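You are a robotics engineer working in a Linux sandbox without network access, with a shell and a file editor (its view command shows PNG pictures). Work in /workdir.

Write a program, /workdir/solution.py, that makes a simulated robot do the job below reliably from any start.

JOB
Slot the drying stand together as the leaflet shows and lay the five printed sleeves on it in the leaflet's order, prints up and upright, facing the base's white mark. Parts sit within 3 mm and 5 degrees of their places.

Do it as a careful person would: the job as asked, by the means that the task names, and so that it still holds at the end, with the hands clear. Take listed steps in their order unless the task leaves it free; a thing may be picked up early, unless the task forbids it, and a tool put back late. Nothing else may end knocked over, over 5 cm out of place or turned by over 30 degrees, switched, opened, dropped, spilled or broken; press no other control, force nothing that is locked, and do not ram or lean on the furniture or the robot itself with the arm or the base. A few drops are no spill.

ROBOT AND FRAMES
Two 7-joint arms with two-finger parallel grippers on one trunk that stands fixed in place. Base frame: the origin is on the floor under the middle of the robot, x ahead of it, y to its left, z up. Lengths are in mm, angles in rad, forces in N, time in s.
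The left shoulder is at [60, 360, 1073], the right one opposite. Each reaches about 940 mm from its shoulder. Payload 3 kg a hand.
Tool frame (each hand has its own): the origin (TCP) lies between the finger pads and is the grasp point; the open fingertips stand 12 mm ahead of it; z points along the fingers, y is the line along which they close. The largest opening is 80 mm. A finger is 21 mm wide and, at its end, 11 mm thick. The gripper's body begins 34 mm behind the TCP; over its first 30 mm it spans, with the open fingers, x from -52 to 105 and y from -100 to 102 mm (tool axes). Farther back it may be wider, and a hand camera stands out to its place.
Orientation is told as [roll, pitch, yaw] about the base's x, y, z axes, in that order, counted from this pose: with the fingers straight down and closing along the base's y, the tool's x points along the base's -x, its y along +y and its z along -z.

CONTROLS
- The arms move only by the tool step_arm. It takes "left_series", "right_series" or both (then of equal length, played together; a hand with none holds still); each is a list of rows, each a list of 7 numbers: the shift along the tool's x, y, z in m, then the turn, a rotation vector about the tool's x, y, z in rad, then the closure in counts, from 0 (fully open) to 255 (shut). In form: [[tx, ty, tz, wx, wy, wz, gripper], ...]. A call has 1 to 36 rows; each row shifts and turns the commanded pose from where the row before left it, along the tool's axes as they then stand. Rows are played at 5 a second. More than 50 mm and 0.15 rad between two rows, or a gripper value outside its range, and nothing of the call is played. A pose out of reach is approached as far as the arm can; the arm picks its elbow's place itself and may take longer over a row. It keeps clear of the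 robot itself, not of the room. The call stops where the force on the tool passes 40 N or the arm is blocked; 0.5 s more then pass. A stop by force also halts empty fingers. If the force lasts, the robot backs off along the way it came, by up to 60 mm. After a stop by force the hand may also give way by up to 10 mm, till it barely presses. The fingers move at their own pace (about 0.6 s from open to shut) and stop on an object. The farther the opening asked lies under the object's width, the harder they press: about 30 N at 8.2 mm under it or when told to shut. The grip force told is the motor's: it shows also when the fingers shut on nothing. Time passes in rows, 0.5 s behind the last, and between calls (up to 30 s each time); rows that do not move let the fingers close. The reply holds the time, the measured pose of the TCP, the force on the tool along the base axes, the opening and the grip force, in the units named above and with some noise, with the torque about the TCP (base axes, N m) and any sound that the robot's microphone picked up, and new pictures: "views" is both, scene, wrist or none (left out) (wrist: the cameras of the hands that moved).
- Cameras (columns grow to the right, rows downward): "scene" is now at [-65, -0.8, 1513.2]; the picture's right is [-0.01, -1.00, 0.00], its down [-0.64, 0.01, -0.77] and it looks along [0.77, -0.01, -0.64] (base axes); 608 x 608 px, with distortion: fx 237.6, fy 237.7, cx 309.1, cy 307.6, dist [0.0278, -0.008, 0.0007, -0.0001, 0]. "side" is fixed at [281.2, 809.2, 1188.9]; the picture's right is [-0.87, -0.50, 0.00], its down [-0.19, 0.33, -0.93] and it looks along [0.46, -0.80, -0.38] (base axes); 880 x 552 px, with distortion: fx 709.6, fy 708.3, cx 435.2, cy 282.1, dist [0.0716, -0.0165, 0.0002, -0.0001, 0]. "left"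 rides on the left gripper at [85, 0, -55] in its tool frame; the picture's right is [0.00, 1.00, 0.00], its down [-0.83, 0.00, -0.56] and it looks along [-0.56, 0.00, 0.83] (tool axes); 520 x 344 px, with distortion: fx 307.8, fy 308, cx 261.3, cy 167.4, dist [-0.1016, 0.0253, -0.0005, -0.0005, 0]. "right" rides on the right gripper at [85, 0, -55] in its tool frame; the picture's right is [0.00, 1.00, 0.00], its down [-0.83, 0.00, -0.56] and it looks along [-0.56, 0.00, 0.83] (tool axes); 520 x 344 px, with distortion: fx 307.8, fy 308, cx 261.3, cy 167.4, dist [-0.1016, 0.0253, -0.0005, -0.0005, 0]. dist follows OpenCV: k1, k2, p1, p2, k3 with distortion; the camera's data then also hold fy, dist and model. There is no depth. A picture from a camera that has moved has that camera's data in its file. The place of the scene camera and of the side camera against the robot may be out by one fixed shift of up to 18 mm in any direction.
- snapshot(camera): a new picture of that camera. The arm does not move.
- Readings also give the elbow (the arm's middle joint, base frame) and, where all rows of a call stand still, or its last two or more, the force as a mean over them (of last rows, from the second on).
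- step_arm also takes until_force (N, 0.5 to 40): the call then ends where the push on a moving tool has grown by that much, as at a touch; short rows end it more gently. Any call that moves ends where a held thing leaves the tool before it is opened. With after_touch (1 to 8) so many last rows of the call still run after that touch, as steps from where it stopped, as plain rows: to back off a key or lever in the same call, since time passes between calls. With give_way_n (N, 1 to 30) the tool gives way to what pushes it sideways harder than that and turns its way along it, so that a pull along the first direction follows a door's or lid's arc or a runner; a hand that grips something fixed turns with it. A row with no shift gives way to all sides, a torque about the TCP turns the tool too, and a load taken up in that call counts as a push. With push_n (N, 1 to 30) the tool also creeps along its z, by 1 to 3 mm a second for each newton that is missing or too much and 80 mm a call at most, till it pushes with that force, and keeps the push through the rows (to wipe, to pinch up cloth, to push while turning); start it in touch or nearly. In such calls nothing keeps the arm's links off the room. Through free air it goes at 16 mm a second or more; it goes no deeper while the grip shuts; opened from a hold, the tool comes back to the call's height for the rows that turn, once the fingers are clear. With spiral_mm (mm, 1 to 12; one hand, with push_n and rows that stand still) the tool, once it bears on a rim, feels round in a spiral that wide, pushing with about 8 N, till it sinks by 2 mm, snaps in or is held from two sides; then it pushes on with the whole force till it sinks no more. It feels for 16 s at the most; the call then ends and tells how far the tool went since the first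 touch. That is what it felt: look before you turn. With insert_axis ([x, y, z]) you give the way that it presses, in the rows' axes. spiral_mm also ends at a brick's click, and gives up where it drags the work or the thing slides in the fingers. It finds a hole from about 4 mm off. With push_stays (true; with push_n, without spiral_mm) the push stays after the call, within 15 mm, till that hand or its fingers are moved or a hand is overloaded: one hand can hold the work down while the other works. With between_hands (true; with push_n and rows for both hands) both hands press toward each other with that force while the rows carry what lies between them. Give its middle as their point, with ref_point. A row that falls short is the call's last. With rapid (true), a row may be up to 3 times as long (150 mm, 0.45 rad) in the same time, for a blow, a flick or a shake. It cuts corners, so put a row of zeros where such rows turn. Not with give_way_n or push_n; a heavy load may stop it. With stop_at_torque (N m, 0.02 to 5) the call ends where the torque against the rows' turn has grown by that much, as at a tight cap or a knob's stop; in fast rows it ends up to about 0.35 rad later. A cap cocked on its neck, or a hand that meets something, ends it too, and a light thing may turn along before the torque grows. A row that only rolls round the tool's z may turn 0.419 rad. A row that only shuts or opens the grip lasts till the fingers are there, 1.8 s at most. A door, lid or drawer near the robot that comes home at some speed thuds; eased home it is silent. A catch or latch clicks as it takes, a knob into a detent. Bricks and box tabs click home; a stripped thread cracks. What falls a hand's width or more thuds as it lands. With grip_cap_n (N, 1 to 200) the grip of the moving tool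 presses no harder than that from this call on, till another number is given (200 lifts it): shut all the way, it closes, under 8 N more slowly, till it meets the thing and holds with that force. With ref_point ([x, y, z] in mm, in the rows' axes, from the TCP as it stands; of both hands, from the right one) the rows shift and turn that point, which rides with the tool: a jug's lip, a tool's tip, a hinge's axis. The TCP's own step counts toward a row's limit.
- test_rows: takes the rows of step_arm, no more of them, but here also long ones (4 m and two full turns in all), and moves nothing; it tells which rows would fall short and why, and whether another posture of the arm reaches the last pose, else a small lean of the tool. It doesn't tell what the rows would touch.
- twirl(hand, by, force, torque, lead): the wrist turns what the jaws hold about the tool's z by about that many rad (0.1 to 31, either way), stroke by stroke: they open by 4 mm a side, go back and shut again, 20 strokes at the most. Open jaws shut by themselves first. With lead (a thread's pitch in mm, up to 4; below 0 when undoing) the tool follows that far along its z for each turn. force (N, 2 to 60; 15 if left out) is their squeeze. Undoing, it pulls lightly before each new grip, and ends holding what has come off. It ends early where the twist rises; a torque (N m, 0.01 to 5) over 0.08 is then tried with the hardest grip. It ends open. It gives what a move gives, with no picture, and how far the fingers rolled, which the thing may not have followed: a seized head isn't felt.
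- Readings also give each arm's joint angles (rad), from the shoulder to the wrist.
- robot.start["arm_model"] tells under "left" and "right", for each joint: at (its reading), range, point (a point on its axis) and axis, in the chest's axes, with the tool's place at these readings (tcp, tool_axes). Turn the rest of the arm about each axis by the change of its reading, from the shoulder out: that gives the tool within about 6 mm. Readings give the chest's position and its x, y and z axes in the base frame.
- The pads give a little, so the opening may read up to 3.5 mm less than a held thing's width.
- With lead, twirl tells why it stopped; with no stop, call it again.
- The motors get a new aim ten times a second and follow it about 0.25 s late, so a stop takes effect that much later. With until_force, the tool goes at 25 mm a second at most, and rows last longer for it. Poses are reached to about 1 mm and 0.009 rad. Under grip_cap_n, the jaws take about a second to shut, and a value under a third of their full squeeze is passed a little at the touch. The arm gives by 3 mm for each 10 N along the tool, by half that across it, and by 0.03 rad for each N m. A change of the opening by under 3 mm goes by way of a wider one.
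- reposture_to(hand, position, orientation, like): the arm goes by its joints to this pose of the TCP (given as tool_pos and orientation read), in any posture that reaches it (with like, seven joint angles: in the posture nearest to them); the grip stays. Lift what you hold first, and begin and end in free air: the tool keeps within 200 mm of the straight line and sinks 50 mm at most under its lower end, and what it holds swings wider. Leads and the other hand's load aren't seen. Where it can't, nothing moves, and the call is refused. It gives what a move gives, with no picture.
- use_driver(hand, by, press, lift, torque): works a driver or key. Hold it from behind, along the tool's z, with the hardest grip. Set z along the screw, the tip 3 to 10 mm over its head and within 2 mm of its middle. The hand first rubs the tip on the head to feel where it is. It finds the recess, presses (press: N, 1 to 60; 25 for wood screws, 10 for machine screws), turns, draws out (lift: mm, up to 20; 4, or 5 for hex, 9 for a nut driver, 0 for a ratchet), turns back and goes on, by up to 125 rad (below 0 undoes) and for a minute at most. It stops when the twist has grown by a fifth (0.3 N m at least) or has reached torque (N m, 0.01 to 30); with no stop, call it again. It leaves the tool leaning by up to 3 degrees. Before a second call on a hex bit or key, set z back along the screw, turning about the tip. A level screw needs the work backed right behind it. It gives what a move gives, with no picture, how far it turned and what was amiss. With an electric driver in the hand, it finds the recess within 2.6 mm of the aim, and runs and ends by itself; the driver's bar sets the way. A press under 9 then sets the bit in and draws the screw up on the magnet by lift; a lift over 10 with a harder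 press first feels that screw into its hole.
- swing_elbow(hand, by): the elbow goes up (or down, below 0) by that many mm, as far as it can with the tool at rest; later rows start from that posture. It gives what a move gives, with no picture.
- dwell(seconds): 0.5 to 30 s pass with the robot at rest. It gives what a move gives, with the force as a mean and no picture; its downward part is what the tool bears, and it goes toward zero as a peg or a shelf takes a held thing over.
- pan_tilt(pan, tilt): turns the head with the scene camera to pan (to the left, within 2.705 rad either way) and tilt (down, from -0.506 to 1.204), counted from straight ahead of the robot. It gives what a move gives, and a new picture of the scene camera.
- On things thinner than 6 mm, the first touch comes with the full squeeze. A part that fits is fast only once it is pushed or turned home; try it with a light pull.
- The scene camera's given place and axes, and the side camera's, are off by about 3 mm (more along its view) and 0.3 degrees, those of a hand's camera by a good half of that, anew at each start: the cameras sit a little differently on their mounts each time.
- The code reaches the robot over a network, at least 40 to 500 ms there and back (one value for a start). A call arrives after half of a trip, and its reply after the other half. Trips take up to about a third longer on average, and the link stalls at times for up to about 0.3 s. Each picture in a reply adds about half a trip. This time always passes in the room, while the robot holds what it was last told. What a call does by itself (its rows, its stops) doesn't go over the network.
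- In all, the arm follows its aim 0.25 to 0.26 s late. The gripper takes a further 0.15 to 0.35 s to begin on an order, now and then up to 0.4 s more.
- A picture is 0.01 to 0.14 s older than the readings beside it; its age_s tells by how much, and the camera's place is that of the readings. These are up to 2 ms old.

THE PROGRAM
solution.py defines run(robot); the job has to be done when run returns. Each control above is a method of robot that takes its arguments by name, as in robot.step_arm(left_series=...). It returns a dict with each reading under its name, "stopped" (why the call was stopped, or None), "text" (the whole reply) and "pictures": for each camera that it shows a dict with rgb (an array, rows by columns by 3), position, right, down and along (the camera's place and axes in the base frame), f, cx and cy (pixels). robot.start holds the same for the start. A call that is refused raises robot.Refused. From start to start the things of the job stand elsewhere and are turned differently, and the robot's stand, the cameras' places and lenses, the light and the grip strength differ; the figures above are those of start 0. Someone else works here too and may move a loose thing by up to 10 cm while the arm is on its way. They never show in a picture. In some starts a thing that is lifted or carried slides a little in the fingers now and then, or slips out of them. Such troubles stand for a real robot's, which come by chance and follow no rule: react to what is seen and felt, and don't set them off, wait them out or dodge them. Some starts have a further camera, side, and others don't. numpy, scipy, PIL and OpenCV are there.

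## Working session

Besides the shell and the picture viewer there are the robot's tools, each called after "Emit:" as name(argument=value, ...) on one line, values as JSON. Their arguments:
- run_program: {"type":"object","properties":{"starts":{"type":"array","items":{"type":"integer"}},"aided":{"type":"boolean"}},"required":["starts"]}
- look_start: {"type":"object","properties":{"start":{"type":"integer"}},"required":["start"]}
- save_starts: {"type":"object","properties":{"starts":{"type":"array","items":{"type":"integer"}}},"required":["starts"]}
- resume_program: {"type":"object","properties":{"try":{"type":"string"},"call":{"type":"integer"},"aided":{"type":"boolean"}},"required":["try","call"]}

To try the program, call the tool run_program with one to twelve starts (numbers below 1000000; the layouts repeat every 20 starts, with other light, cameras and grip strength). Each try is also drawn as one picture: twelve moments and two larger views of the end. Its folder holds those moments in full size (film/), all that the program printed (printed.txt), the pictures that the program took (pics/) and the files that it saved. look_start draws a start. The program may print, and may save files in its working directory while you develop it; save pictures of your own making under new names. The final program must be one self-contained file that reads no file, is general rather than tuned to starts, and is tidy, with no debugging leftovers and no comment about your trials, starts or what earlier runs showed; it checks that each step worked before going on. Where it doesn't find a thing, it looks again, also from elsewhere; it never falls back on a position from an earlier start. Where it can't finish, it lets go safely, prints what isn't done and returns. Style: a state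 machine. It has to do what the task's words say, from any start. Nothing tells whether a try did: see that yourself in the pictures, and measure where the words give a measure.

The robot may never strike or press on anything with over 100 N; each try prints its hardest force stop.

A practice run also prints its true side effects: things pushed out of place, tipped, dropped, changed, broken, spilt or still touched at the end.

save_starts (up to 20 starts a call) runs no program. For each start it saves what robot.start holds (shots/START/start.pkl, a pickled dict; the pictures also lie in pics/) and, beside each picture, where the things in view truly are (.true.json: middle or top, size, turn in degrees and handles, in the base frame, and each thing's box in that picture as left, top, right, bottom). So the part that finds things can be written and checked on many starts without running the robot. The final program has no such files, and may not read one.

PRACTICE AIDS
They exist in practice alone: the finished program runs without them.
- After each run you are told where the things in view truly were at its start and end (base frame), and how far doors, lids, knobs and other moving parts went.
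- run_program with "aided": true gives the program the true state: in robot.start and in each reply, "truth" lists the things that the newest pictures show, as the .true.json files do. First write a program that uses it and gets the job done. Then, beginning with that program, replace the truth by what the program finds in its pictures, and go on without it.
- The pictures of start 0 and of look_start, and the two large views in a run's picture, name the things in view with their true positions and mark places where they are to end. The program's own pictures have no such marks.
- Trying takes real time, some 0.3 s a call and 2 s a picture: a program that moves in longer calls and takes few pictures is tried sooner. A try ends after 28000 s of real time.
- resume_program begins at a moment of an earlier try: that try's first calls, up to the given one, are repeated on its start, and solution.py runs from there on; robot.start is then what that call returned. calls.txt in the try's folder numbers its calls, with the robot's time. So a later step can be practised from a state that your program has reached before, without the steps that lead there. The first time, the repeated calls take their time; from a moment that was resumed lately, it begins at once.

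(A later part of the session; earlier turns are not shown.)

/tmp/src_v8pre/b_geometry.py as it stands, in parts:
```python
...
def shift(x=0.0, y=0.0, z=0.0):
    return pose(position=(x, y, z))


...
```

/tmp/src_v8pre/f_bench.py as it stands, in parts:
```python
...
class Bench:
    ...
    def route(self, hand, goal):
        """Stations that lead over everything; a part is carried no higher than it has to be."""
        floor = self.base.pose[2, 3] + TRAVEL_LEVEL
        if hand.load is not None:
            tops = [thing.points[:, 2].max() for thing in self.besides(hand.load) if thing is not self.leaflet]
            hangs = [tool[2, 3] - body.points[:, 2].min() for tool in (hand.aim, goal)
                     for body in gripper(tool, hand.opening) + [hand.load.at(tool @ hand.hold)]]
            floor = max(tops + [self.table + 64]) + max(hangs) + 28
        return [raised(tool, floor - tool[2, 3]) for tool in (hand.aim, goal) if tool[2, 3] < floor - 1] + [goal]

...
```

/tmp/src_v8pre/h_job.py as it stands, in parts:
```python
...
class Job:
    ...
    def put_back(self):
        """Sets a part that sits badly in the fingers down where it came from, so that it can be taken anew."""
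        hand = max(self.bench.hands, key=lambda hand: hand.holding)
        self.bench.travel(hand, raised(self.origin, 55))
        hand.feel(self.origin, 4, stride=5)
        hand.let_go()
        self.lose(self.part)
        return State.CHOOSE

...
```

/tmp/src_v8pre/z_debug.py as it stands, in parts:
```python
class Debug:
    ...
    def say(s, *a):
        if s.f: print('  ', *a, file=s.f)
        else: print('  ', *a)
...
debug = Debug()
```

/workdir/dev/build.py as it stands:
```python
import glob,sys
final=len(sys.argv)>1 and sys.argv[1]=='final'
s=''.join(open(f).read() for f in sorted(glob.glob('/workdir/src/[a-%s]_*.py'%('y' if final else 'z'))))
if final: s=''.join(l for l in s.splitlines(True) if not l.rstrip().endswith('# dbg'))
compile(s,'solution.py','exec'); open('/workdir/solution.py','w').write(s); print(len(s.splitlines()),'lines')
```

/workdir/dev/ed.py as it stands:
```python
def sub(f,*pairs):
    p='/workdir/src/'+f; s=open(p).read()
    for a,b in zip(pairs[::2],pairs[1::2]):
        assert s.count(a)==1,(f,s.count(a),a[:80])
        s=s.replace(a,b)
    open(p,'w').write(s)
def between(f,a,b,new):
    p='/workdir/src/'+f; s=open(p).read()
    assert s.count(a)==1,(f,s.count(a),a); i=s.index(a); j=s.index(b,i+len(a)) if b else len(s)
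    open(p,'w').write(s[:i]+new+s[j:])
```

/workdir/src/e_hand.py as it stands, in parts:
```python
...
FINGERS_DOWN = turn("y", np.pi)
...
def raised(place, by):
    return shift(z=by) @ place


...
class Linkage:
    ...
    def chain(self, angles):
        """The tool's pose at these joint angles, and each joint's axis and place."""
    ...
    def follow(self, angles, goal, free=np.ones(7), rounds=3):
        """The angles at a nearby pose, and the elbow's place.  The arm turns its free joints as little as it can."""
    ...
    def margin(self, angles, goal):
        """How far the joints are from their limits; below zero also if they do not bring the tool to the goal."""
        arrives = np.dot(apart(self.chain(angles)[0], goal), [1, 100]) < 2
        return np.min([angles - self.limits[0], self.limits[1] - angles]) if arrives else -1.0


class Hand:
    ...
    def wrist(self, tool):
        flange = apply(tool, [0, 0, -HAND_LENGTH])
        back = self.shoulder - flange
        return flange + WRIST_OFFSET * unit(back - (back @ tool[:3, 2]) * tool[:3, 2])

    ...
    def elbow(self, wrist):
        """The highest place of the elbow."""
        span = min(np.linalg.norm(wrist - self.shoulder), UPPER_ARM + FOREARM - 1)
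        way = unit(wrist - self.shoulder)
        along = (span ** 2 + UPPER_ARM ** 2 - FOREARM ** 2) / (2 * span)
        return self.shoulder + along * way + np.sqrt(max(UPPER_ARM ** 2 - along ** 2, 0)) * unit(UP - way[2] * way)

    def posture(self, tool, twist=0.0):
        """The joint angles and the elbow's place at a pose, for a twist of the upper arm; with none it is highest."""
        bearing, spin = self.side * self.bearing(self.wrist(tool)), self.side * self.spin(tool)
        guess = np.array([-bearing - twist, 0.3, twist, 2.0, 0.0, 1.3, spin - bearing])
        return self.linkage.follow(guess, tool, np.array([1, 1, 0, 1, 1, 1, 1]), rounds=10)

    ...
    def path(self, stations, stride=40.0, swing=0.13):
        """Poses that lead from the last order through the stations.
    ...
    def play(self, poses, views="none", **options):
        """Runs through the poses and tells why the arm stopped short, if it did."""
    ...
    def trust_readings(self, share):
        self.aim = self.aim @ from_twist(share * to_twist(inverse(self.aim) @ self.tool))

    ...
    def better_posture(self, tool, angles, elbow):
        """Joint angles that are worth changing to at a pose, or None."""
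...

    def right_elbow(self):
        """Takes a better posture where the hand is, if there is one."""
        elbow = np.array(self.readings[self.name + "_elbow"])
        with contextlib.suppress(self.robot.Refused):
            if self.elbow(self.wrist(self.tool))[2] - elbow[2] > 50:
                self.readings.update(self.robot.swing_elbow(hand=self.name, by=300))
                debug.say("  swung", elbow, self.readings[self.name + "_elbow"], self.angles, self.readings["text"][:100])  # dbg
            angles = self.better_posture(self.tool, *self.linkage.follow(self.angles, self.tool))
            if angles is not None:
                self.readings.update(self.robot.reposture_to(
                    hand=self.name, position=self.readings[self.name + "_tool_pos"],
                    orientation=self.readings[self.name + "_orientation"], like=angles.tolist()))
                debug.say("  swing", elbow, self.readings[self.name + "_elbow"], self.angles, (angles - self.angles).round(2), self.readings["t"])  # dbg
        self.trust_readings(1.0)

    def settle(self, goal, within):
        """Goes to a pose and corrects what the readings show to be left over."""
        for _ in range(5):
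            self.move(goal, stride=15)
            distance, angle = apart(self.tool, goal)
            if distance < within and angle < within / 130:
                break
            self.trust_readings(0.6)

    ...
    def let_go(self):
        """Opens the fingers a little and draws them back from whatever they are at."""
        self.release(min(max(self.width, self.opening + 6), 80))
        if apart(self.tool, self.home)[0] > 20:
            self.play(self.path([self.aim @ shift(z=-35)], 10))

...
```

```bash
cd /workdir && python3 - <<'E'
import sys; sys.path.insert(0,'dev')
from ed import *
between('e_hand.py','    def right_elbow(self):','    def settle','''    def reposture(self, goal, angles):
        """Goes to a pose by the joints."""
        orientation = Rotation.from_matrix((goal @ FINGERS_DOWN)[:3, :3]).as_euler("xyz")
        with contextlib.suppress(self.robot.Refused):
            self.readings.update(self.robot.reposture_to(hand=self.name, position=goal[:3, 3].tolist(),
                                                         orientation=orientation.tolist(), like=angles.tolist()))
        debug.say("  swing", self.readings[self.name + "_elbow"], self.angles, (angles - self.angles).round(2), self.readings["t"])  # dbg
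        self.trust_readings(1.0)

    def right_elbow(self):
        """Takes a better posture where the hand is, if there is one."""
        if self.elbow(self.wrist(self.tool))[2] - self.readings[self.name + "_elbow"][2] > 50:
            with contextlib.suppress(self.robot.Refused):
                self.readings.update(self.robot.swing_elbow(hand=self.name, by=300))
            debug.say("  swung", self.readings[self.name + "_elbow"], self.angles)  # dbg
        self.trust_readings(1.0)
        angles = self.better_posture(self.tool, *self.linkage.follow(self.angles, self.tool))
        if angles is not None:
            self.reposture(self.tool, angles)

    def unwind(self):
        """Takes an arm that has run into the limit of a joint up and halfway home, with the hand upright."""
        if self.linkage.margin(self.angles, self.linkage.chain(self.angles)[0]) < 0.05:
            debug.say("  UNWIND", self.angles)  # dbg
            self.play(self.path([raised(self.aim, 100)], 20))
            goal = shift(*(self.home + self.tool)[:3, 3] / 2) @ FINGERS_DOWN
            self.reposture(goal, self.posture(goal)[0])

''')
sub('h_job.py','''                hand.let_go()
        if holder is None:''','''                hand.let_go()
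            hand.unwind()
        if holder is None:''')
sub('f_bench.py','''for tool in (hand.aim, goal)
                     for body''','''for tool in hand.path([goal], 2000, 0.4)
                     for body''')
E
grep -n "SETBACK\|INJECT" runs/036_start178/log.txt; grep -v "best_fit\|truth\|NEW" runs/036_start178/log.txt | grep -n -B12 -A6 "force on\|passed\|40" | grep -i -B12 -A6 "force.*40\|40.*force" | cut -c1-300 | head -60
```

```text
610:   INJECT flip red
636:   SETBACK carry: injected flip
775:   INJECT flip purple
802:   SETBACK carry: injected flip
1005:   INJECT flip orange
1034:   SETBACK carry: injected flip
1070:   SETBACK pick: the fingers have met something beside the orange
1192:   SETBACK check: the orange is not seen to sit in its place
1222:   SETBACK shove: the orange has to be moved
523-     #386 right n=13 to [ 320. -380. 1080.] err [-3.1 -0.8 -1.3] [ 0.17 -0.23 -0.11] F[-0.5, 1.0, -0.1] open 79.8 g0.1    
524-   plan red right  grip [46.  0.  7.] [[-1.0, 0.0, -0.0], [0.0, 0.0, -1.0]] 53 slack [231, 78]
525-PICK red call=387 t=637.5 wall=476
526-     #388 right n=15 to [ 429.9 -237.9 1062.4] err [ 0.4  0.1 -0.7] [-0.22  0.1   0.16] F[-0.2, -0.6, -0.2] open 53.0 g0.2    
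527:     swing [ -74.2 -404.  1364.7] [-89.4, -364.0, 1365.1] [ 0.201 -0.716  0.298  2.972  1.121  0.202 -1.538] [-0.  0.  0. -0.  0. -0. -0.] 642.7
528-     #390 right n=2 to [ 445.  -218.9 1060.2] err [-0.6  0.3  0.2] [-0.26 -0.32 -0.08] F[0.3, -0.4, 1.1] open 53.0 g0.1    
529:     swing [ -34.2 -409.5 1384.3] [-61.1, -358.6, 1377.1] [ 0.201 -0.616  0.3    2.862  1.609  0.239 -2.108] [ 0.   -0.    0.    0.    0.01 -0.   -0.01] 645.1
530-     #392 right n=14 to [ 550.5  -85.5 1045. ] err [ 0.2 -0.2 -1.6] [-0.16  0.02  0.37] F[-0.7, 0.7, 1.2] open 53.0 g0.0    
531-     #393 right n=3 to [ 551.4   -5.5 1045.5] err [-0.4 -0.1  1.4] [ 0.24  0.08 -0.16] F[-0.5, 0.4, 0.5] open 53.0 g0.0    
532-     #394 right n=1 to [ 551.    -5.6 1046.9] err [ 0.1 -0.3  0. ] [-0.06 -0.   -0.07] F[0.0, 0.6, 0.0] open 53.0 g0.1    
533-     #395 left n=1 to [ 574.5   61.5 1006.2] err [-0.3 -0.7 -0.3] [0.25 0.08 0.1 ] F[0.3, 0.3, 0.1] open 43.1 g16.5    
534-   held red moved [1.52 0.02 1.74|-2.19 -0.50 0.09] 0.8 [[0.84, 197.0], [0.84, 44.0]]
535:     #396 right n=10 to [ 550.5   40.3 1046.6] err [-1.4  0.4  1.2] [-0.28 -0.27 -0.02] F[-1.1, 0.7, 0.0] open 53.0 g0.1 {'until_force': 5}   
536:     #397 right n=1 to [ 550.5   40.3 1046.6] err [-0.2 -0.3  0.5] [ 0.15 -0.38  0.04] F[-0.5, 0.3, -0.3] open 53.0 g0.0    
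537-     #398 right n=5 to [ 551.    52.2 1047. ] err [ 2.   0.7 -0.9] [ 0.15 -0.33  0.04] F[1.0, 0.6, -0.3] open 53.0 g0.1 {'until_force': 5}   
538-     #399 right n=1 to [ 551.9   53.  1045.5] err [-0.7 -0.2 -0.2] [-0. -0. -0.] F[0.4, 0.2, -0.7] open 53.0 g0.1    
539:     #400 right n=3 to [ 551.9   53.  1045.5] err [-0.7 -0.1 -0.1] [0.05 0.46 0.02] F[0.0, -0.2, -0.6] open 43.2 g16.7    
540:     #401 left n=3 to [ 574.5   61.5 1006.2] err [-0.3 -0.8 -0.2] [-0.01 -0.09  0.03] F[-0.1, -0.2, -0.3] open 55.3 g0.0    
541:     #402 left n=10 to [ 574.5  191.5 1006.3] err [-1.4 -1.2 -0. ] [-0.01 -0.09  0.09] F[-0.3, 0.4, 0.0] open 55.3 g0.0    
--
661-     ELBOW right [-126.3, -465.0, 1318.8]
662:     swing [-146.  -356.6 1322.3] [-126.3, -465.0, 1318.8] [ 0.408 -0.958 -0.276  2.979 -0.438  0.799 -0.005] [ 0.02 -0.   -0.02 -0.   -0.03  0.01  0.02] 853.1
663-     #495 right n=7 to [ 443.4 -247.6 1029.2] err [-0.2  0.6 -2.4] [-0.21  0.22 -0.15] F[-1.1, 0.6, 0.0] open 53.3 g0.1    
664-     swing [ -17.3 -442.2 1378.1] [-37.5, -364.0, 1383.8] [ 0.243 -0.548  0.26   2.939  1.155  0.084 -1.555] [-0.03 -0.    0.04 -0.01  0.06  0.01 -0.04] 858.6
665-     #497 right n=1 to [ 452.4 -238.1 1025.5] err [-0.2 -0.9  0.4] [0.2  0.16 0.04] F[-0.2, -0.1, -0.5] open 53.3 g0.1    
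666-     swing [   0.1 -395.7 1392.1] [-23.9, -352.0, 1384.7] [ 0.213 -0.492  0.291  2.85   1.557  0.119 -1.991] [-0.01 -0.    0.01  0.   -0.    0.01  0.  ] 861.0
667-     #499 right n=15 to [588.2 -95.5 971.2] err [-0.2 -0.3 -0.4] [ 0.07 -0.09  0.23] F[0.7, 0.2, 0.9] open 53.3 g0.1    
668-     #500 right n=1 to [597.3 -86.  967.6] err [-1.4 -1.2 -0.7] [-0.04  0.01  0.09] F[-0.4, 0.0, -0.1] open 53.3 g0.1    
669-     #501 right n=3 to [597.4  -6.  967.2] err [ 0.5 -0.8 -0.9] [ 0.02  0.01 -0.01] F[0.4, -0.6, 0.0] open 53.3 g0.1    
670-     #502 right n=1 to [597.9  -6.8 966.3] err [-0.2  0.   0.2] [ 0.   -0.   -0.11] F[-0.8, -0.5, 0.1] open 53.3 g0.1    
671-     #503 left n=1 to [ 573.7   67.8 1007.4] err [-0.6 -0.1  0.3] [-0.13  0.24 -0.07] F[0.3, 1.2, -1.3] open 43.2 g15.0    
672-   held purple moved [1.80 0.23 1.50|-2.36 -0.19 0.08] 0.9 [[0.91, 303.0], [0.96, 45.0]]
673:     #504 right n=10 to [595.5  40.6 968.2] err [0.1 0.7 1.3] [-0.32  0.11 -0.2 ] F[-0.3, 0.3, 0.5] open 53.3 g0.0 {'until_force': 5}   
674:     #505 right n=1 to [595.5  40.6 968.2] err [-0.9 -0.1 -0.1] [ 0.19  0.1  -0.12] F[0.5, 0.1, -0.5] open 53.3 g0.0    
675-     #506 right n=5 to [595.9  52.5 968.3] err [-0.1  0.6  0.8] [ 0.13  0.1  -0.02] F[0.4, -0.5, 0.3] open 53.3 g0.1 {'until_force': 5}   
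676-     #507 right n=3 to [595.9  52.7 968.5] err [-0.   0.7  0.9] [ 0.1  -0.04 -0.08] F[-2.8, 0.3, 1.3] open 43.1 g16.5    
677-     #508 left n=3 to [ 573.7   67.8 1007.4] err [-0.3 -0.1  0.6] [-0.13  0.18 -0.01] F[-0.7, 0.2, 0.8] open 55.3 g0.0    
678-     #509 left n=9 to [ 573.7  197.8 1007.4] err [-0.7 -1.8  1.9] [-0.13  0.18 -0.01] F[0.4, -0.6, -0.7] open 55.3 g0.1    
679-CARRY purple call=509 t=879.6 wall=652
--
839-   stand (573.8,59.2,767.2|88.2,0.0) 0.81
840-   sought orange (586.0,307.1,762.1|164.8,179.8) 0.96 585
841-   gone []
842-CHOOSE orange call=630 t=1109.5 wall=824
843-PLAN orange call=630 t=1109.5 wall=824
844-   plan orange left pass grip [46.  -0.  -1.5] [[1.0, 0.0, 0.0], [-0.0, 0.0, 1.0]] 53 slack [186, 129]
845-PICK orange call=631 t=1109.5 wall=831
846-     #632 left n=8 to [541.7 319.4 823.5] err [ 0.1 -1.3 -2.9] [ 0.07 -0.    0.17] F[0.1, 0.6, -0.2] open 52.8 g0.0    
847-     #633 left n=1 to [541.8 318.1 820.6] err [0.  0.1 0. ] [-0.01 -0.06  0.  ] F[-0.5, -0.3, 0.1] open 52.8 g0.1    
848-   refit orange [-0.00 0.27 -0.02|-0.01 -0.05 0.02] 0.94
849-     #634 left n=9 to [541.7 319.5 778. ] err [2.4 2.6 2.2] [0.08 0.05 0.19] F[0.7, -0.3, 1.0] open 52.8 g0.0 {'until_force': 5}   
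850-     #635 left n=1 to [541.7 319.5 778. ] err [ 0.1  0.6 -0. ] [ 0.06 -0.    0.07] F[-0.8, 0.0, -1.2] open 52.8 g0.0    
851:     #636 left n=5 to [541.7 319.5 763.5] err [-1.1 -0.2  7.3] [ 0.06 -0.    0.19] F[-1.4, -0.4, 1.1] open 53.0 g0.0 {'until_force': 5} stopped in row 4 (left hand): the force on the tool passed its limit at 40 N (the readings are from after the stop); the commanded pose is now the measured one 
852:     #637 left n=3 to [540.6 319.3 770.8] err [0.  0.  0.1] [-0. -0.  0.] F[0.5, 0.4, -0.1] open 42.9 g16.9    
853:     #638 left n=4 to [540.6 319.3 795.8] err [-0.4  0.3  0.4] [0. 0. 0.] F[0.0, -0.4, -0.5] open 42.9 g16.5    
854-CARRY orange call=638 t=1144.1 wall=837
855-     #639 left n=15 to [ 544.1  225.8 1031.2] err [ 0.1 -0.3 -0.3] [-0.06 -0.02  0.01] F[-0.4, -0.4, 0.6] open 42.9 g16.5    
856:     #640 left n=15 to [ 550.3   69.6 1047.9] err [ 0.6 -0.   0.8] [-0.09 -0.07  0.04] F[0.0, 0.6, 0.9] open 42.9 g16.6    
857-     #642 right n=15 to [ 542.6  -57.2 1148.8] err [ 1.2 -0.2 -0.8] [-0.17  0.32  0.23] F[-0.4, 0.2, -0.1] open 79.8 g0.1    
--
```

```bash
cd /workdir && sed -n '1058,1072p;1165,1195p' runs/036_start178/log.txt | grep -v "best_fit" | cut -c1-280; grep -n "SETBACK\|INJECT" runs/036_start164/log.txt
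```

```text
CHOOSE orange call=608 t=1061.4 wall=779
PLAN orange call=608 t=1061.4 wall=779
   plan orange left pass grip [-15.   -0.   -1.5] [[-1.0, 0.0, 0.0], [0.0, 0.0, 1.0]] 53 slack [215, 131]
PICK orange call=609 t=1061.4 wall=785
     #610 left n=8 to [570.9 308.3 823.8] err [-0.6  1.5  0.2] [-0.23  0.18  0.09] F[-0.6, 0.5, 0.7] open 53.0 g0.1    
     #611 left n=1 to [570.3 309.8 824. ] err [-0.9 -0.5  0.1] [-0.03 -0.11 -0.  ] F[-0.3, -0.9, -0.3] open 53.0 g0.1    
   refit orange [-0.03 -0.26 0.37|-0.08 0.05 0.04] 0.89
     #612 left n=10 to [571.4 310.4 778. ] err [ 0.5 -2.  -0.9] [-0.14  0.21  0.02] F[-0.1, -0.2, 0.7] open 53.0 g0.0 {'until_force': 5}   
     #613 left n=1 to [571.4 310.4 778. ] err [-0.4 -0.2  0.1] [ 0.31 -0.33  0.08] F[-0.6, -0.1, 0.5] open 53.0 g0.0    
     #614 left n=1 to [571.4 310.4 778. ] err [-0.7 -0.7 -0.1] [ 0.05  0.04 -0.04] F[-0.1, -0.2, -0.7] open 53.0 g0.0    
     #615 left n=5 to [571.6 310.9 763.5] err [-0.2 -1.7  8.7] [-0.35 -0.14 -0.1 ] F[-0.8, 1.3, 1.9] open 52.7 g0.0 {'until_force': 5} stopped in row 5 (left hand): the force on the tool changed by as much as was asked; the commanded pose now lies on the row's line, as far along 
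   SETBACK pick: the fingers have met something beside the orange
RECOVER orange call=615 t=1091.3 wall=790
     #616 left n=3 to [571.4 309.2 772.2] err [-0.2 -0.9  0.3] [ 0.29 -0.02  0.4 ] F[0.4, -0.6, 1.9] open 58.8 g0.1    
     NEW 674 orange printed sleeve [672.0, 57.0, 848.0] 88.0 21
     #674 right n=1 to [671.3  40.9 851.8] err [ 1.3  1.2 -0.7] [-0.01 -0.25  0.21] F[0.2, 0.7, 0.3] open 43.0 g17.0    
     #675 right n=1 to [671.3  40.9 851.8] err [ 1.2 -1.  -1.5] [-0.   -0.13  0.11] F[-0.5, 0.2, 0.3] open 43.0 g16.8    
     #676 right n=1 to [671.3  40.9 851.8] err [ 0.3  0.4 -0.3] [ 0.03  0.38 -0.35] F[-0.5, -0.6, 0.5] open 43.0 g16.2    
     #677 right n=1 to [671.3  40.9 851.8] err [ 0.4 -0.8 -0.4] [-0.   -0.13  0.11] F[-0.2, 0.9, 0.2] open 43.0 g16.7    
     #678 right n=1 to [671.3  40.9 851.8] err [ 0.8 -0.9 -0.4] [-0.   -0.13  0.11] F[-0.3, -0.3, 0.2] open 43.0 g17.5    
   over [-0.85 8.52 23.13|-0.13 0.04 0.10]
     NEW 679 orange printed sleeve [669.0, 56.0, 827.0] 88.0 21
     #679 right n=8 to [671.3  40.9 830.3] err [-1.7  0.6  0.5] [-0.   -0.13  0.11] F[1.0, 0.5, 0.1] open 43.0 g16.4 {'until_force': 4}   
     #680 right n=1 to [671.3  40.9 830.3] err [-0.6  0.3  0.5] [-0.   -0.13  0.11] F[0.9, -0.6, -0.6] open 43.0 g17.1    
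     #681 right n=1 to [671.3  40.9 830.3] err [0.9 0.4 0.2] [ 0.03  0.38 -0.35] F[-0.2, 0.5, 0.2] open 43.0 g16.7    
     #682 right n=1 to [671.3  40.9 830.3] err [0.9 0.3 0.3] [-0.   -0.13  0.11] F[-1.0, -0.6, 1.2] open 43.0 g16.5    
     #683 right n=1 to [671.3  40.9 830.3] err [-0.3  0.1  0.2] [-0.   -0.13  0.11] F[-0.2, 0.0, -0.3] open 43.0 g16.4    
     NEW 684 orange printed sleeve [671.0, 55.0, 824.0] 88.0 21
     #684 right n=2 to [671.3  40.9 827.1] err [ 0.5 -0.9  0.4] [ 0.12 -0.03 -0.05] F[0.5, -1.0, 3.1] open 43.0 g16.4 {'until_force': 4}   
   down [-0.85 -0.17 0.90|-0.03 -0.13 -0.00]
     NEW 685 orange printed sleeve [670.0, 54.0, 821.0] 88.0 30
     #685 right n=3 to [671.4  40.8 827.1] err [ 0.1 -1.1 -1.1] [-0.28  0.11 -0.04] F[0.0, 0.1, -0.1] open 53.0 g0.0    
     #686 right n=3 to [679.6  37.8 850.5] err [-1.5 -0.7 -1.9] [-0.28  0.11 -0.04] F[0.6, 0.6, -0.5] open 53.0 g0.1    
CHECK orange call=686 t=1229.6 wall=897
     #687 right n=3 to [679.   37.5 934.7] err [-0.9 -0.7 -0.3] [-0.4  -0.03 -0.09] F[0.4, 0.4, -0.9] open 79.9 g0.1    
     #688 left n=1 to [ 739.2  171.5 1019.3] err [-0.2  0.2  0.3] [-0.06 -0.1   0.14] F[-0.2, 0.4, 0.4] open 80.1 g0.1    
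     #689 right n=1 to [678.1  36.8 934.4] err [0.1 0.1 0.4] [-0.   -0.    0.17] F[-0.3, -0.7, -0.6] open 79.9 g0.0    
   stand (574.1,58.9,767.2|88.2,0.0) 0.88
   check orange [-2.99 0.68 1.19|1.33 0.24 0.14] 0.94
   SETBACK check: the orange is not seen to sit in its place
RECOVER orange call=689 t=1233.4 wall=900
     #690 left n=3 to [ 739.2  171.5 1019.3] err [-0.2  0.2  0.3] [-0.06 -0.1   0.14] F[0.8, 0.1, -0.1] open 80.1 g0.0    
     #691 left n=4 to [ 743.4  178.6 1053.3] err [-1.4  0.7  0.7] [-0.01 -0.13  0.03] F[0.1, -0.4, -0.3] open 80.1 g0.2    
314:   SETBACK pick: the rail has left the fingers
601:   INJECT flip red
635:   SETBACK carry: injected flip
675:   SETBACK carry: the red has left the fingers
703:   SETBACK shove: the red has to be moved
908:   INJECT flip orange
913:   SETBACK carry: the right arm has not arrived: None
```

```bash
cd /workdir && python3 dev/build.py && python3 -m py_compile solution.py && OMP_NUM_THREADS=1 timeout 200 python3 /tmp/kin.py 0 | head -3
```

```text
2206 lines
(470, 60, -88) right pick:0.17/r1/g30/w397 offer:0.31/r0/g30/w352 watch:0.20/r1/g30/w402 home:0.19/r0/g30/w386 take:0.21/r0/g30/w371 ghome:0.19/r0/g30/w367 carry:0.18/r1/g30/w373
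(470, 60, -88) left pick:0.19/r0/g30/w371 offer:0.34/r0/g30/w387 watch:0.20/r1/g30/w400 home:0.20/r0/g30/w354 take:0.20/r0/g30/w349 ghome:0.19/r0/g30/w405 carry:0.74/r0/g30/w303
(470, 60, -88) right pick:0.19/r0/g30/w374 offer:0.50/r0/g30/w357 watch:0.20/r1/g30/w402 home:0.19/r0/g30/w386 take:0.20/r0/g30/w423 ghome:0.19/r0/g30/w389 carry:0.28/r0/g30/w349Traceback (most recent call last):
  File "/tmp/kin.py", line 53, in <module>
    print((x,y,yaw),h.name,*out,flush=True)
    ~~~~~^^^^^^^^^^^^^^^^^^^^^^^^^^^^^^^^^^
BrokenPipeError: [Errno 32] Broken pipe
Exception ignored on flushing sys.stdout:
BrokenPipeError: [Errno 32] Broken pipe
```

Emit:
run_program(starts=[162,163,164,166,167,171], aided=true)

```text
start 162: the program ran to its end; ended at 1334 s after 706 calls; force stops 0; side effects: none; picture: runs/037_start162/film.png
truly, at the start (base frame, mm): stand base middle [503.0, 105.0, 753.0], turned -90.0 degrees; cross bearer middle [522.0, 373.0, 772.0], turned -2.0 degrees; cross bearer middle [521.0, 337.0, 772.0], turned -2.0 degrees; cross bearer middle [519.0, 301.0, 772.0], turned -2.0 degrees; toothed rail middle [525.0, 445.0, 776.0], turned -2.0 degrees; side guard middle [527.0, 517.0, 776.0], turned -2.0 degrees; toothed rail middle [523.0, 409.0, 776.0], turned -2.0 degrees; side guard middle [526.0, 481.0, 776.0], turned -2.0 degrees; orange printed sleeve middle [600.0, -211.0, 759.0], turned -95.0 degrees; green printed sleeve middle [397.0, -193.0, 759.0], turned -95.0 degrees; purple printed sleeve middle [668.0, -217.0, 759.0], turned -95.0 degrees; red printed sleeve middle [532.0, -205.0, 759.0], turned -95.0 degrees; blue printed sleeve middle [465.0, -199.0, 759.0], turned -95.0 degrees; sleeve board middle [532.0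, -205.0, 749.0], turned -95.0 degrees; slat board middle [523.0, 409.0, 749.0], turned -92.0 degrees; leaflet middle [840.0, 79.0, 873.0], turned -88.0 degrees
truly, at the end (base frame, mm): stand base middle [501.0, 105.0, 753.0], turned -90.0 degrees; cross bearer middle [401.0, 105.0, 779.0], turned -90.0 degrees; cross bearer middle [501.0, 105.0, 779.0], turned -90.0 degrees; cross bearer middle [601.0, 106.0, 779.0], turned -90.0 degrees; toothed rail middle [502.0, 35.0, 803.0], turned 0.0 degrees; side guard middle [502.0, -28.0, 803.0], turned 0.0 degrees; toothed rail middle [501.0, 175.0, 803.0], turned 0.0 degrees; side guard middle [501.0, 238.0, 803.0], turned 0.0 degrees; orange printed sleeve middle [600.0, -211.0, 759.0], turned -95.0 degrees; green printed sleeve middle [474.0, 438.0, 749.0], turned 94.0 degrees; purple printed sleeve middle [504.0, 105.0, 821.0], turned -90.0 degrees; red printed sleeve middle [554.0, 104.0, 821.0], turned -90.0 degrees; blue printed sleeve middle [604.0, 105.0, 821.0], turned -90.0 degrees; slat board middle [491.0, 413.0, 749.0], turned -86.0 degrees; sleeve board middle [532.0, -205.0, 749.0], turned -95.0 degrees
carry: the red has left the fingers
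carry: the red has left the fingers
carry: injected flip
pick: the fingers have met something beside the green
pick: the fingers have met something beside the green
carry: the green has left the fingers
pick: the fingers have met something beside the green
shove: the green has to be moved
pick: the fingers have met something beside the green
shove: the green has to be moved
pick: the fingers have met something beside the green
pick: the fingers have met something beside the green
pick: the fingers have met something beside the green
pick: the fingers have met something beside the green
too many setbacks in a row
not done: green, orange

start 163: the program ran to its end; ended at 1124 s after 585 calls; force stops 0; side effects: none; picture: runs/037_start163/film.png
truly, at the start (base frame, mm): stand base middle [598.0, -50.0, 753.0], turned -91.0 degrees; cross bearer middle [621.0, 224.0, 772.0], turned 0.0 degrees; cross bearer middle [621.0, 188.0, 772.0], turned 0.0 degrees; cross bearer middle [620.0, 152.0, 772.0], turned 0.0 degrees; toothed rail middle [621.0, 296.0, 776.0], turned 0.0 degrees; side guard middle [621.0, 368.0, 776.0], turned 0.0 degrees; toothed rail middle [621.0, 260.0, 776.0], turned 0.0 degrees; side guard middle [621.0, 332.0, 776.0], turned 0.0 degrees; orange printed sleeve middle [682.0, -378.0, 759.0], turned -87.0 degrees; green printed sleeve middle [478.0, -390.0, 759.0], turned -87.0 degrees; purple printed sleeve middle [750.0, -375.0, 759.0], turned -87.0 degrees; red printed sleeve middle [614.0, -382.0, 759.0], turned -87.0 degrees; blue printed sleeve middle [546.0, -386.0, 759.0], turned -87.0 degrees; slat board middle [621.0, 260.0, 749.0], turned -90.0 degrees; sleeve board middle [614.0, -382.0, 749.0],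 turned -87.0 degrees; leaflet middle [928.0, -23.0, 873.0], turned -92.0 degrees
truly, at the end (base frame, mm): stand base middle [599.0, -51.0, 753.0], turned -91.0 degrees; cross bearer middle [499.0, -49.0, 779.0], turned -91.0 degrees; cross bearer middle [599.0, -51.0, 779.0], turned -91.0 degrees; cross bearer middle [699.0, -53.0, 779.0], turned -91.0 degrees; toothed rail middle [597.0, -121.0, 803.0], turned -1.0 degrees; side guard middle [596.0, -184.0, 803.0], turned -1.0 degrees; toothed rail middle [600.0, 19.0, 803.0], turned -1.0 degrees; side guard middle [601.0, 82.0, 803.0], turned -1.0 degrees; orange printed sleeve middle [502.0, -50.0, 821.0], turned -91.0 degrees; green printed sleeve middle [552.0, -51.0, 821.0], turned -91.0 degrees; purple printed sleeve middle [602.0, -53.0, 821.0], turned -91.0 degrees; red printed sleeve middle [652.0, -53.0, 821.0], turned -91.0 degrees; blue printed sleeve middle [702.0, -54.0, 821.0], turned -91.0 degrees; sleeve board middle [614.0, -382.0, 749.0], turned -87.0 degrees
carry: injected flip
carry: injected flip
all done

start 164: the program ran to its end; ended at 974 s after 563 calls; force stops 0; side effects: none; picture: runs/037_start164/film.png
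truly, at the start (base frame, mm): stand base middle [671.0, 104.0, 753.0], turned -88.0 degrees; cross bearer middle [677.0, 369.0, 772.0], turned 0.0 degrees; cross bearer middle [677.0, 333.0, 772.0], turned 0.0 degrees; cross bearer middle [677.0, 297.0, 772.0], turned 0.0 degrees; toothed rail middle [676.0, 441.0, 776.0], turned 0.0 degrees; side guard middle [676.0, 512.0, 776.0], turned 0.0 degrees; toothed rail middle [676.0, 405.0, 776.0], turned 0.0 degrees; side guard middle [676.0, 476.0, 776.0], turned 0.0 degrees; orange printed sleeve middle [725.0, -235.0, 759.0], turned -90.0 degrees; green printed sleeve middle [521.0, -235.0, 759.0], turned -90.0 degrees; purple printed sleeve middle [793.0, -235.0, 759.0], turned -90.0 degrees; red printed sleeve middle [657.0, -235.0, 759.0], turned -90.0 degrees; blue printed sleeve middle [589.0, -235.0, 759.0], turned -90.0 degrees; sleeve board middle [657.0, -235.0, 749.0], turned -90.0 degrees
truly, at the end (base frame, mm): stand base middle [671.0, 104.0, 753.0], turned -88.0 degrees; cross bearer middle [571.0, 100.0, 779.0], turned -88.0 degrees; cross bearer middle [671.0, 103.0, 779.0], turned -88.0 degrees; cross bearer middle [771.0, 108.0, 779.0], turned -88.0 degrees; toothed rail middle [674.0, 33.0, 803.0], turned 2.0 degrees; side guard middle [676.0, -29.0, 803.0], turned 2.0 degrees; toothed rail middle [669.0, 173.0, 803.0], turned 2.0 degrees; side guard middle [666.0, 236.0, 803.0], turned 2.0 degrees; orange printed sleeve middle [575.0, 99.0, 821.0], turned -88.0 degrees; green printed sleeve middle [625.0, 101.0, 821.0], turned -88.0 degrees; purple printed sleeve middle [675.0, 103.0, 821.0], turned -88.0 degrees; red printed sleeve middle [725.0, 105.0, 821.0], turned -88.0 degrees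; blue printed sleeve middle [774.0, 107.0, 821.0], turned -88.0 degrees
pick: the blue has left the fingers
carry: injected flip
carry: the red has left the fingers
shove: the red has to be moved
carry: the orange has left the fingers
all done

start 166: the program ran to its end; ended at 857 s after 514 calls; force stops 0; side effects: none; picture: runs/037_start166/film.png
truly, at the start (base frame, mm): stand base middle [687.0, -1.0, 753.0], turned -92.0 degrees; cross bearer middle [672.0, 277.0, 772.0], turned 3.0 degrees; cross bearer middle [674.0, 241.0, 772.0], turned 3.0 degrees; cross bearer middle [676.0, 205.0, 772.0], turned 3.0 degrees; toothed rail middle [667.0, 349.0, 776.0], turned 3.0 degrees; side guard middle [663.0, 421.0, 776.0], turned 3.0 degrees; toothed rail middle [669.0, 313.0, 776.0], turned 3.0 degrees; side guard middle [665.0, 385.0, 776.0], turned 3.0 degrees; orange printed sleeve middle [722.0, -339.0, 759.0], turned -92.0 degrees; green printed sleeve middle [518.0, -333.0, 759.0], turned -92.0 degrees; purple printed sleeve middle [790.0, -341.0, 759.0], turned -92.0 degrees; red printed sleeve middle [654.0, -337.0, 759.0], turned -92.0 degrees; blue printed sleeve middle [586.0, -335.0, 759.0], turned -92.0 degrees; slat board middle [669.0, 313.0, 749.0], turned -87.0 degrees; sleeve board middle [654.0, -337.0, 749.0], turned -92.0 degrees
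truly, at the end (base frame, mm): stand base middle [687.0, -1.0, 753.0], turned -92.0 degrees; cross bearer middle [587.0, 3.0, 779.0], turned -92.0 degrees; cross bearer middle [687.0, -1.0, 779.0], turned -92.0 degrees; cross bearer middle [787.0, -5.0, 779.0], turned -92.0 degrees; toothed rail middle [685.0, -71.0, 803.0], turned -2.0 degrees; side guard middle [683.0, -134.0, 803.0], turned -2.0 degrees; toothed rail middle [690.0, 69.0, 803.0], turned -2.0 degrees; side guard middle [692.0, 132.0, 803.0], turned -2.0 degrees; orange printed sleeve middle [591.0, 2.0, 821.0], turned -92.0 degrees; green printed sleeve middle [641.0, 0.0, 821.0], turned -92.0 degrees; purple printed sleeve middle [690.0, -3.0, 821.0], turned -92.0 degrees; red printed sleeve middle [740.0, -4.0, 821.0], turned -92.0 degrees; blue printed sleeve middle [790.0, -6.0, 821.0], turned -92.0 degrees
carry: injected flip
all done

start 167: the program ran to its end; ended at 1109 s after 578 calls; force stops 0; side effects: none; picture: runs/037_start167/film.png
truly, at the start (base frame, mm): stand base middle [589.0, -63.0, 753.0], turned -91.0 degrees; cross bearer middle [578.0, 227.0, 772.0], turned 1.0 degrees; cross bearer middle [579.0, 191.0, 772.0], turned 1.0 degrees; cross bearer middle [579.0, 155.0, 772.0], turned 1.0 degrees; toothed rail middle [577.0, 299.0, 776.0], turned 1.0 degrees; side guard middle [576.0, 370.0, 776.0], turned 1.0 degrees; toothed rail middle [578.0, 263.0, 776.0], turned 1.0 degrees; side guard middle [577.0, 335.0, 776.0], turned 1.0 degrees; orange printed sleeve middle [632.0, -363.0, 759.0], turned -89.0 degrees; green printed sleeve middle [428.0, -365.0, 759.0], turned -89.0 degrees; purple printed sleeve middle [700.0, -362.0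, 759.0], turned -89.0 degrees; red printed sleeve middle [564.0, -364.0, 759.0], turned -89.0 degrees; blue printed sleeve middle [496.0, -365.0, 759.0], turned -89.0 degrees; slat board middle [578.0, 263.0, 749.0], turned -89.0 degrees; sleeve board middle [564.0, -364.0, 749.0], turned -89.0 degrees
truly, at the end (base frame, mm): stand base middle [589.0, -63.0, 753.0], turned -91.0 degrees; cross bearer middle [489.0, -61.0, 779.0], turned -91.0 degrees; cross bearer middle [590.0, -63.0, 779.0], turned -91.0 degrees; cross bearer middle [689.0, -65.0, 779.0], turned -91.0 degrees; toothed rail middle [588.0, -133.0, 803.0], turned -1.0 degrees; side guard middle [588.0, -196.0, 803.0], turned -1.0 degrees; toothed rail middle [591.0, 7.0, 803.0], turned -1.0 degrees; side guard middle [592.0, 70.0, 803.0], turned -1.0 degrees; orange printed sleeve middle [493.0, -63.0, 821.0], turned -91.0 degrees; green printed sleeve middle [543.0, -63.0, 821.0], turned -91.0 degrees; purple printed sleeve middle [593.0, -63.0, 821.0], turned -91.0 degrees; red printed sleeve middle [643.0, -65.0, 821.0], turned -91.0 degrees; blue printed sleeve middle [693.0, -66.0, 821.0], turned -91.0 degrees; sleeve board middle [564.0, -364.0, 749.0], turned -89.0 degrees; slat board middle [578.0, 263.0, 749.0], turned -89.0 degrees
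carry: injected flip
carry: the left arm has not arrived: stopped in row 10 (left hand): the arm was blocked (arm near the other arm); the commanded pose is now the measured one
carry: injected flip
all done

start 171: the program ran to its end; ended at 1500 s after 881 calls; force stops 0; side effects: none; picture: runs/037_start171/film.png
truly, at the start (base frame, mm): stand base middle [565.0, 96.0, 753.0], turned -86.0 degrees; cross bearer middle [562.0, 374.0, 772.0], turned 0.0 degrees; cross bearer middle [562.0, 338.0, 772.0], turned 0.0 degrees; cross bearer middle [562.0, 302.0, 772.0], turned 0.0 degrees; toothed rail middle [562.0, 446.0, 776.0], turned 0.0 degrees; side guard middle [562.0, 518.0, 776.0], turned 0.0 degrees; toothed rail middle [562.0, 410.0, 776.0], turned 0.0 degrees; side guard middle [562.0, 482.0, 776.0], turned 0.0 degrees; orange printed sleeve middle [658.0, -210.0, 759.0], turned -90.0 degrees; green printed sleeve middle [454.0, -211.0, 759.0], turned -90.0 degrees; purple printed sleeve middle [726.0, -210.0, 759.0], turned -90.0 degrees; red printed sleeve middle [590.0, -210.0, 759.0], turned -90.0 degrees; blue printed sleeve middle [522.0, -210.0, 759.0], turned -90.0 degrees; slat board middle [562.0, 410.0, 749.0], turned -90.0 degrees; sleeve board middle [590.0, -210.0, 749.0], turned -90.0 degrees; leaflet middle [892.0, 74.0, 873.0], turned -95.0 degrees
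truly, at the end (base frame, mm): stand base middle [565.0, 96.0, 753.0], turned -86.0 degrees; cross bearer middle [465.0, 89.0, 779.0], turned -87.0 degrees; cross bearer middle [565.0, 96.0, 779.0], turned -87.0 degrees; cross bearer middle [665.0, 102.0, 779.0], turned -87.0 degrees; toothed rail middle [569.0, 25.0, 803.0], turned 4.0 degrees; side guard middle [572.0, -37.0, 803.0], turned 4.0 degrees; toothed rail middle [560.0, 165.0, 803.0], turned 4.0 degrees; side guard middle [557.0, 228.0, 803.0], turned 4.0 degrees; orange printed sleeve middle [658.0, -210.0, 759.0], turned -90.0 degrees; green printed sleeve middle [454.0, -211.0, 759.0], turned -90.0 degrees; purple printed sleeve middle [726.0, -210.0, 759.0], turned -90.0 degrees; red printed sleeve middle [597.0, -225.0, 762.0], turned 11.0 degrees; blue printed sleeve middle [668.0, 101.0, 821.0], turned -87.0 degrees; slat board middle [562.0, 410.0, 749.0], turned -90.0 degrees
carry: injected flip
find: no red is to be seen
find: no red is to be seen
find: no red is to be seen
find: no red is to be seen
find: no red is to be seen
find: no red is to be seen
find: no red is to be seen
find: no red is to be seen
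find: no red is to be seen
find: no red is to be seen
find: no red is to be seen
too many setbacks in a row
not done: red, purple, green, orange
```

```bash
cd /workdir && grep -v "best_fit\|  #" runs/037_start162/log.txt | awk '/INJECT/{f=1} f' | grep -v "^ *swing\|ELBOW\|^CHOOSE\|^ *stand\|^ *gone" | cut -c1-200 | head -110; ls runs/037_start162/*.jpg | tail -30 | xargs -n1 basename | tr '\n' ' '
```

```text
   INJECT flip green
     NEW 430 green printed sleeve [432.0, -117.0, 1005.0] -135.0 23
     NEW 431 green printed sleeve [479.0, 5.0, 1008.0] 173.0 61
     NEW 432 green printed sleeve [500.0, 105.0, 1007.0] 180.0 90
     NEW 444 green printed sleeve [524.0, 200.0, 995.0] -30.0 121
     NEW 445 green printed sleeve [527.0, 321.0, 967.0] 19.0 152
     NEW 446 green printed sleeve [504.0, 433.0, 930.0] 87.0 180
     NEW 447 green printed sleeve [499.0, 437.0, 798.0] 87.0 180
     NEW 448 green printed sleeve [503.0, 432.0, 757.0] 92.0 166
   SETBACK carry: injected flip
RECOVER green call=449 t=743.9 wall=530
FIND green call=452 t=748.3 wall=532
   sought green (503.1,432.2,758.5|91.6,166.3) 0.94 537
   truth sought green printed sleeve [503.0, 432.0, 757.0] 92.0 166 mine [502.7 432.2 757. ] (503.1,432.2,758.5|91.6,166.3)
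PLAN green call=467 t=767.0 wall=564
   plan green left pass grip [16.  -0.  -1.5] [[1.0, 0.0, 0.0], [-0.0, 0.0, 1.0]] 53 slack [202, 129]
PICK green call=468 t=767.0 wall=570
   refit green [-0.36 0.18 -0.26|0.07 0.01 0.02] 0.94
   SETBACK pick: the fingers have met something beside the green
RECOVER green call=474 t=798.8 wall=577
FIND green call=477 t=803.2 wall=579
   sought green (503.2,432.0,758.6|91.6,165.8) 0.98 536
   truth sought green printed sleeve [503.0, 432.0, 757.0] 92.0 166 mine [502.9 432.  757.1] (503.2,432.0,758.6|91.6,165.8)
PLAN green call=491 t=826.1 wall=616
   plan green left pass grip [-30.   -0.   -1.5] [[-1.0, 0.0, 0.0], [0.0, 0.0, 1.0]] 53 slack [79, 121]
PICK green call=492 t=826.1 wall=622
   refit green [-0.00 0.13 0.16|-0.06 0.01 0.03] 0.94
   SETBACK pick: the fingers have met something beside the green
RECOVER green call=498 t=850.7 wall=627
FIND green call=501 t=855.3 wall=629
   sought green (503.3,432.0,758.4|91.5,165.9) 0.96 546
   truth sought green printed sleeve [503.0, 432.0, 757.0] 91.0 166 mine [502.9 432.  757. ] (503.3,432.0,758.4|91.5,165.9)
PLAN green call=516 t=879.1 wall=660
   plan green left pass grip [46.  -0.  -1.5] [[-1.0, 0.0, 0.0], [0.0, 0.0, 1.0]] 53 slack [109, 149]
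PICK green call=517 t=879.1 wall=665
   refit green [0.25 -0.21 -0.15|-0.11 0.03 0.00] 0.92
     NEW 525 green printed sleeve [501.0, 433.0, 774.0] 90.0 164
CARRY green call=525 t=911.1 wall=673
     NEW 526 green printed sleeve [508.0, 436.0, 755.0] 87.0 166
   SETBACK carry: the green has left the fingers
RECOVER green call=526 t=913.0 wall=674
FIND green call=529 t=917.5 wall=676
   sought green (508.1,435.7,757.3|-93.0,165.6) 0.96 546
   truth sought green printed sleeve [508.0, 436.0, 755.0] 87.0 166 mine [507.7 435.7 755.8] (508.1,435.7,757.3|-93.0,165.6)
PLAN green call=543 t=939.3 wall=705
   plan green left pass grip [-45.   -0.   -1.5] [[-0.99, -0.01, 0.12], [0.12, -0.07, 0.99]] 53 slack [213, 112]
PICK green call=544 t=939.3 wall=711
   refit green [-0.03 0.06 0.09|-0.07 -0.01 0.00] 0.95
   SETBACK pick: the fingers have met something beside the green
RECOVER green call=550 t=966.7 wall=716
FIND green call=553 t=970.6 wall=718
   sought green (508.2,435.5,757.0|-93.0,165.5) 0.95 537
   truth sought green printed sleeve [508.0, 436.0, 755.0] 87.0 166 mine [507.9 435.5 755.6] (508.2,435.5,757.0|-93.0,165.5)
PLAN green call=568 t=993.5 wall=746
SHOVE green call=569 t=993.5 wall=756
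   shove left green [-30.    1.5   0. ] (513.0,535.4,769.2|132.0,180.0) True
   SETBACK shove: the green has to be moved
     NEW 574 green printed sleeve [510.0, 436.0, 749.0] 88.0 180
     NEW 575 green printed sleeve [492.0, 438.0, 749.0] 91.0 180
     NEW 575 slat board [508.0, 411.0, 749.0] -89.0 0
FIND green call=576 t=1027.2 wall=763
   sought green (491.8,437.6,751.1|91.0,177.1) 0.94 537
   truth sought green printed sleeve [491.0, 438.0, 749.0] 91.0 180 mine [491.7 437.6 749.6] (491.8,437.6,751.1|91.0,177.1)
PLAN green call=589 t=1045.1 wall=790
   plan green left pass grip [46.  -0.  -1.5] [[-1.0, 0.0, 0.0], [0.0, 0.0, 1.0]] 53 slack [120, 149]
PICK green call=590 t=1045.1 wall=796
   refit green [0.20 -0.44 0.12|-0.03 0.03 0.01] 0.77
   SETBACK pick: the fingers have met something beside the green
RECOVER green call=594 t=1075.1 wall=801
FIND green call=597 t=1079.1 wall=803
   sought green (491.5,437.5,751.3|-89.0,179.7) 0.93 603
   truth sought green printed sleeve [491.0, 438.0, 749.0] 91.0 180 mine [491.5 437.5 749.8] (491.5,437.5,751.3|-89.0,179.7)
PLAN green call=611 t=1100.9 wall=827
SHOVE green call=612 t=1100.9 wall=834
   shove left green [-30.   -0.5   0. ] (489.8,537.5,763.9|136.0,180.0) True
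   SETBACK shove: the green has to be moved
     NEW 616 green printed sleeve [476.0, 438.0, 749.0] 93.0 180
     NEW 616 slat board [493.0, 413.0, 749.0] -87.0 0
FIND green call=617 t=1127.6 wall=840
   sought green (474.7,438.1,751.4|93.6,178.7) 0.94 545
   truth sought green printed sleeve [474.0, 438.0, 749.0] 94.0 180 mine [474.6 438.1 749.9] (474.7,438.1,751.4|93.6,178.7)
PLAN green call=630 t=1145.8 wall=867
   plan green left pass grip [16.  -0.  -1.5] [[0.99, 0.0, 0.12], [-0.12, 0.0, 0.99]] 53 slack [141, 129]
PICK green call=631 t=1145.8 wall=872
   refit green [-0.21 0.07 0.21|-0.17 -0.01 0.01] 0.9
   SETBACK pick: the fingers have met something beside the green
RECOVER green call=634 t=1170.0 wall=876
FIND green call=637 t=1174.3 wall=878
   sought green (474.8,438.1,751.2|-86.3,178.1) 0.92 603
   truth sought green printed sleeve [474.0, 438.0, 749.0] 94.0 180 mine [474.8 438.1 749.7] (474.8,438.1,751.2|-86.3,178.1)
PLAN green call=652 t=1194.9 wall=903
   plan green left pass grip [16. -0. -4.] [[1.0, 0.0, 0.0], [-0.0, 0.0, 1.0]] 53 slack [85, 129]
PICK green call=653 t=1194.9 wall=908
   refit green [-0.32 0.30 0.12|0.08 -0.04 0.02] 0.92
   SETBACK pick: the fingers have met something beside the green
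RECOVER green call=657 t=1220.5 wall=913
FIND green call=660 t=1224.7 wall=915
   sought green (474.8,438.2,751.2|-86.4,179.0) 0.92 537
   truth sought green printed sleeve [474.0, 438.0, 749.0] 94.0 180 mine [474.7 438.2 749.7] (474.8,438.2,751.2|-86.4,179.0)
PLAN green call=674 t=1242.8 wall=940
   plan green left pass grip [46.  -0.  -1.5] [[1.0, 0.0, 0.0], [-0.0, 0.0, 1.0]] 53 slack [72, 112]
PICK green call=675 t=1242.8 wall=945
   refit green [-0.00 0.19 0.26|-0.01 -0.07 0.00] 0.94
   SETBACK pick: the fingers have met something beside the green
RECOVER green call=679 t=1267.5 wall=949
FIND green call=682 t=1271.8 wall=951
   sought green (474.7,437.8,751.0|93.7,179.0) 0.94 594
   truth sought green printed sleeve [474.0, 438.0, 749.0] 94.0 180 mine [474.7 437.8 749.5] (474.7,437.8,751.0|93.7,179.0)
PLAN green call=695 t=1290.5 wall=981
   plan green left pass grip [46.  -0.  -7.5] [[0.99, 0.0, 0.12], [-0.12, 0.0, 0.99]] 53 slack [145, 112]
d0336_seek.jpg d0340_pick.jpg d0362_seek.jpg d0365_pick.jpg d0375_align.jpg d0389_check.jpg d0393_pick.jpg d0403_align.jpg d0417_check.jpg d0423_pick.jpg d0467_seek.jpg d0471_pick.jpg d0491_seek.jpg d0494_pick.jpg d0516_seek.jpg d0520_pick.jpg d0543_seek.jpg d0546_pick.jpg d0568_seek.jpg d0589_seek.jpg d0593_pick.jpg d0611_seek.jpg d0630_seek.jpg d0633_pick.jpg d0652_seek.jpg d0656_pick.jpg d0674_seek.jpg d0678_pick.jpg d0695_seek.jpg d0700_pick.jpg 
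```

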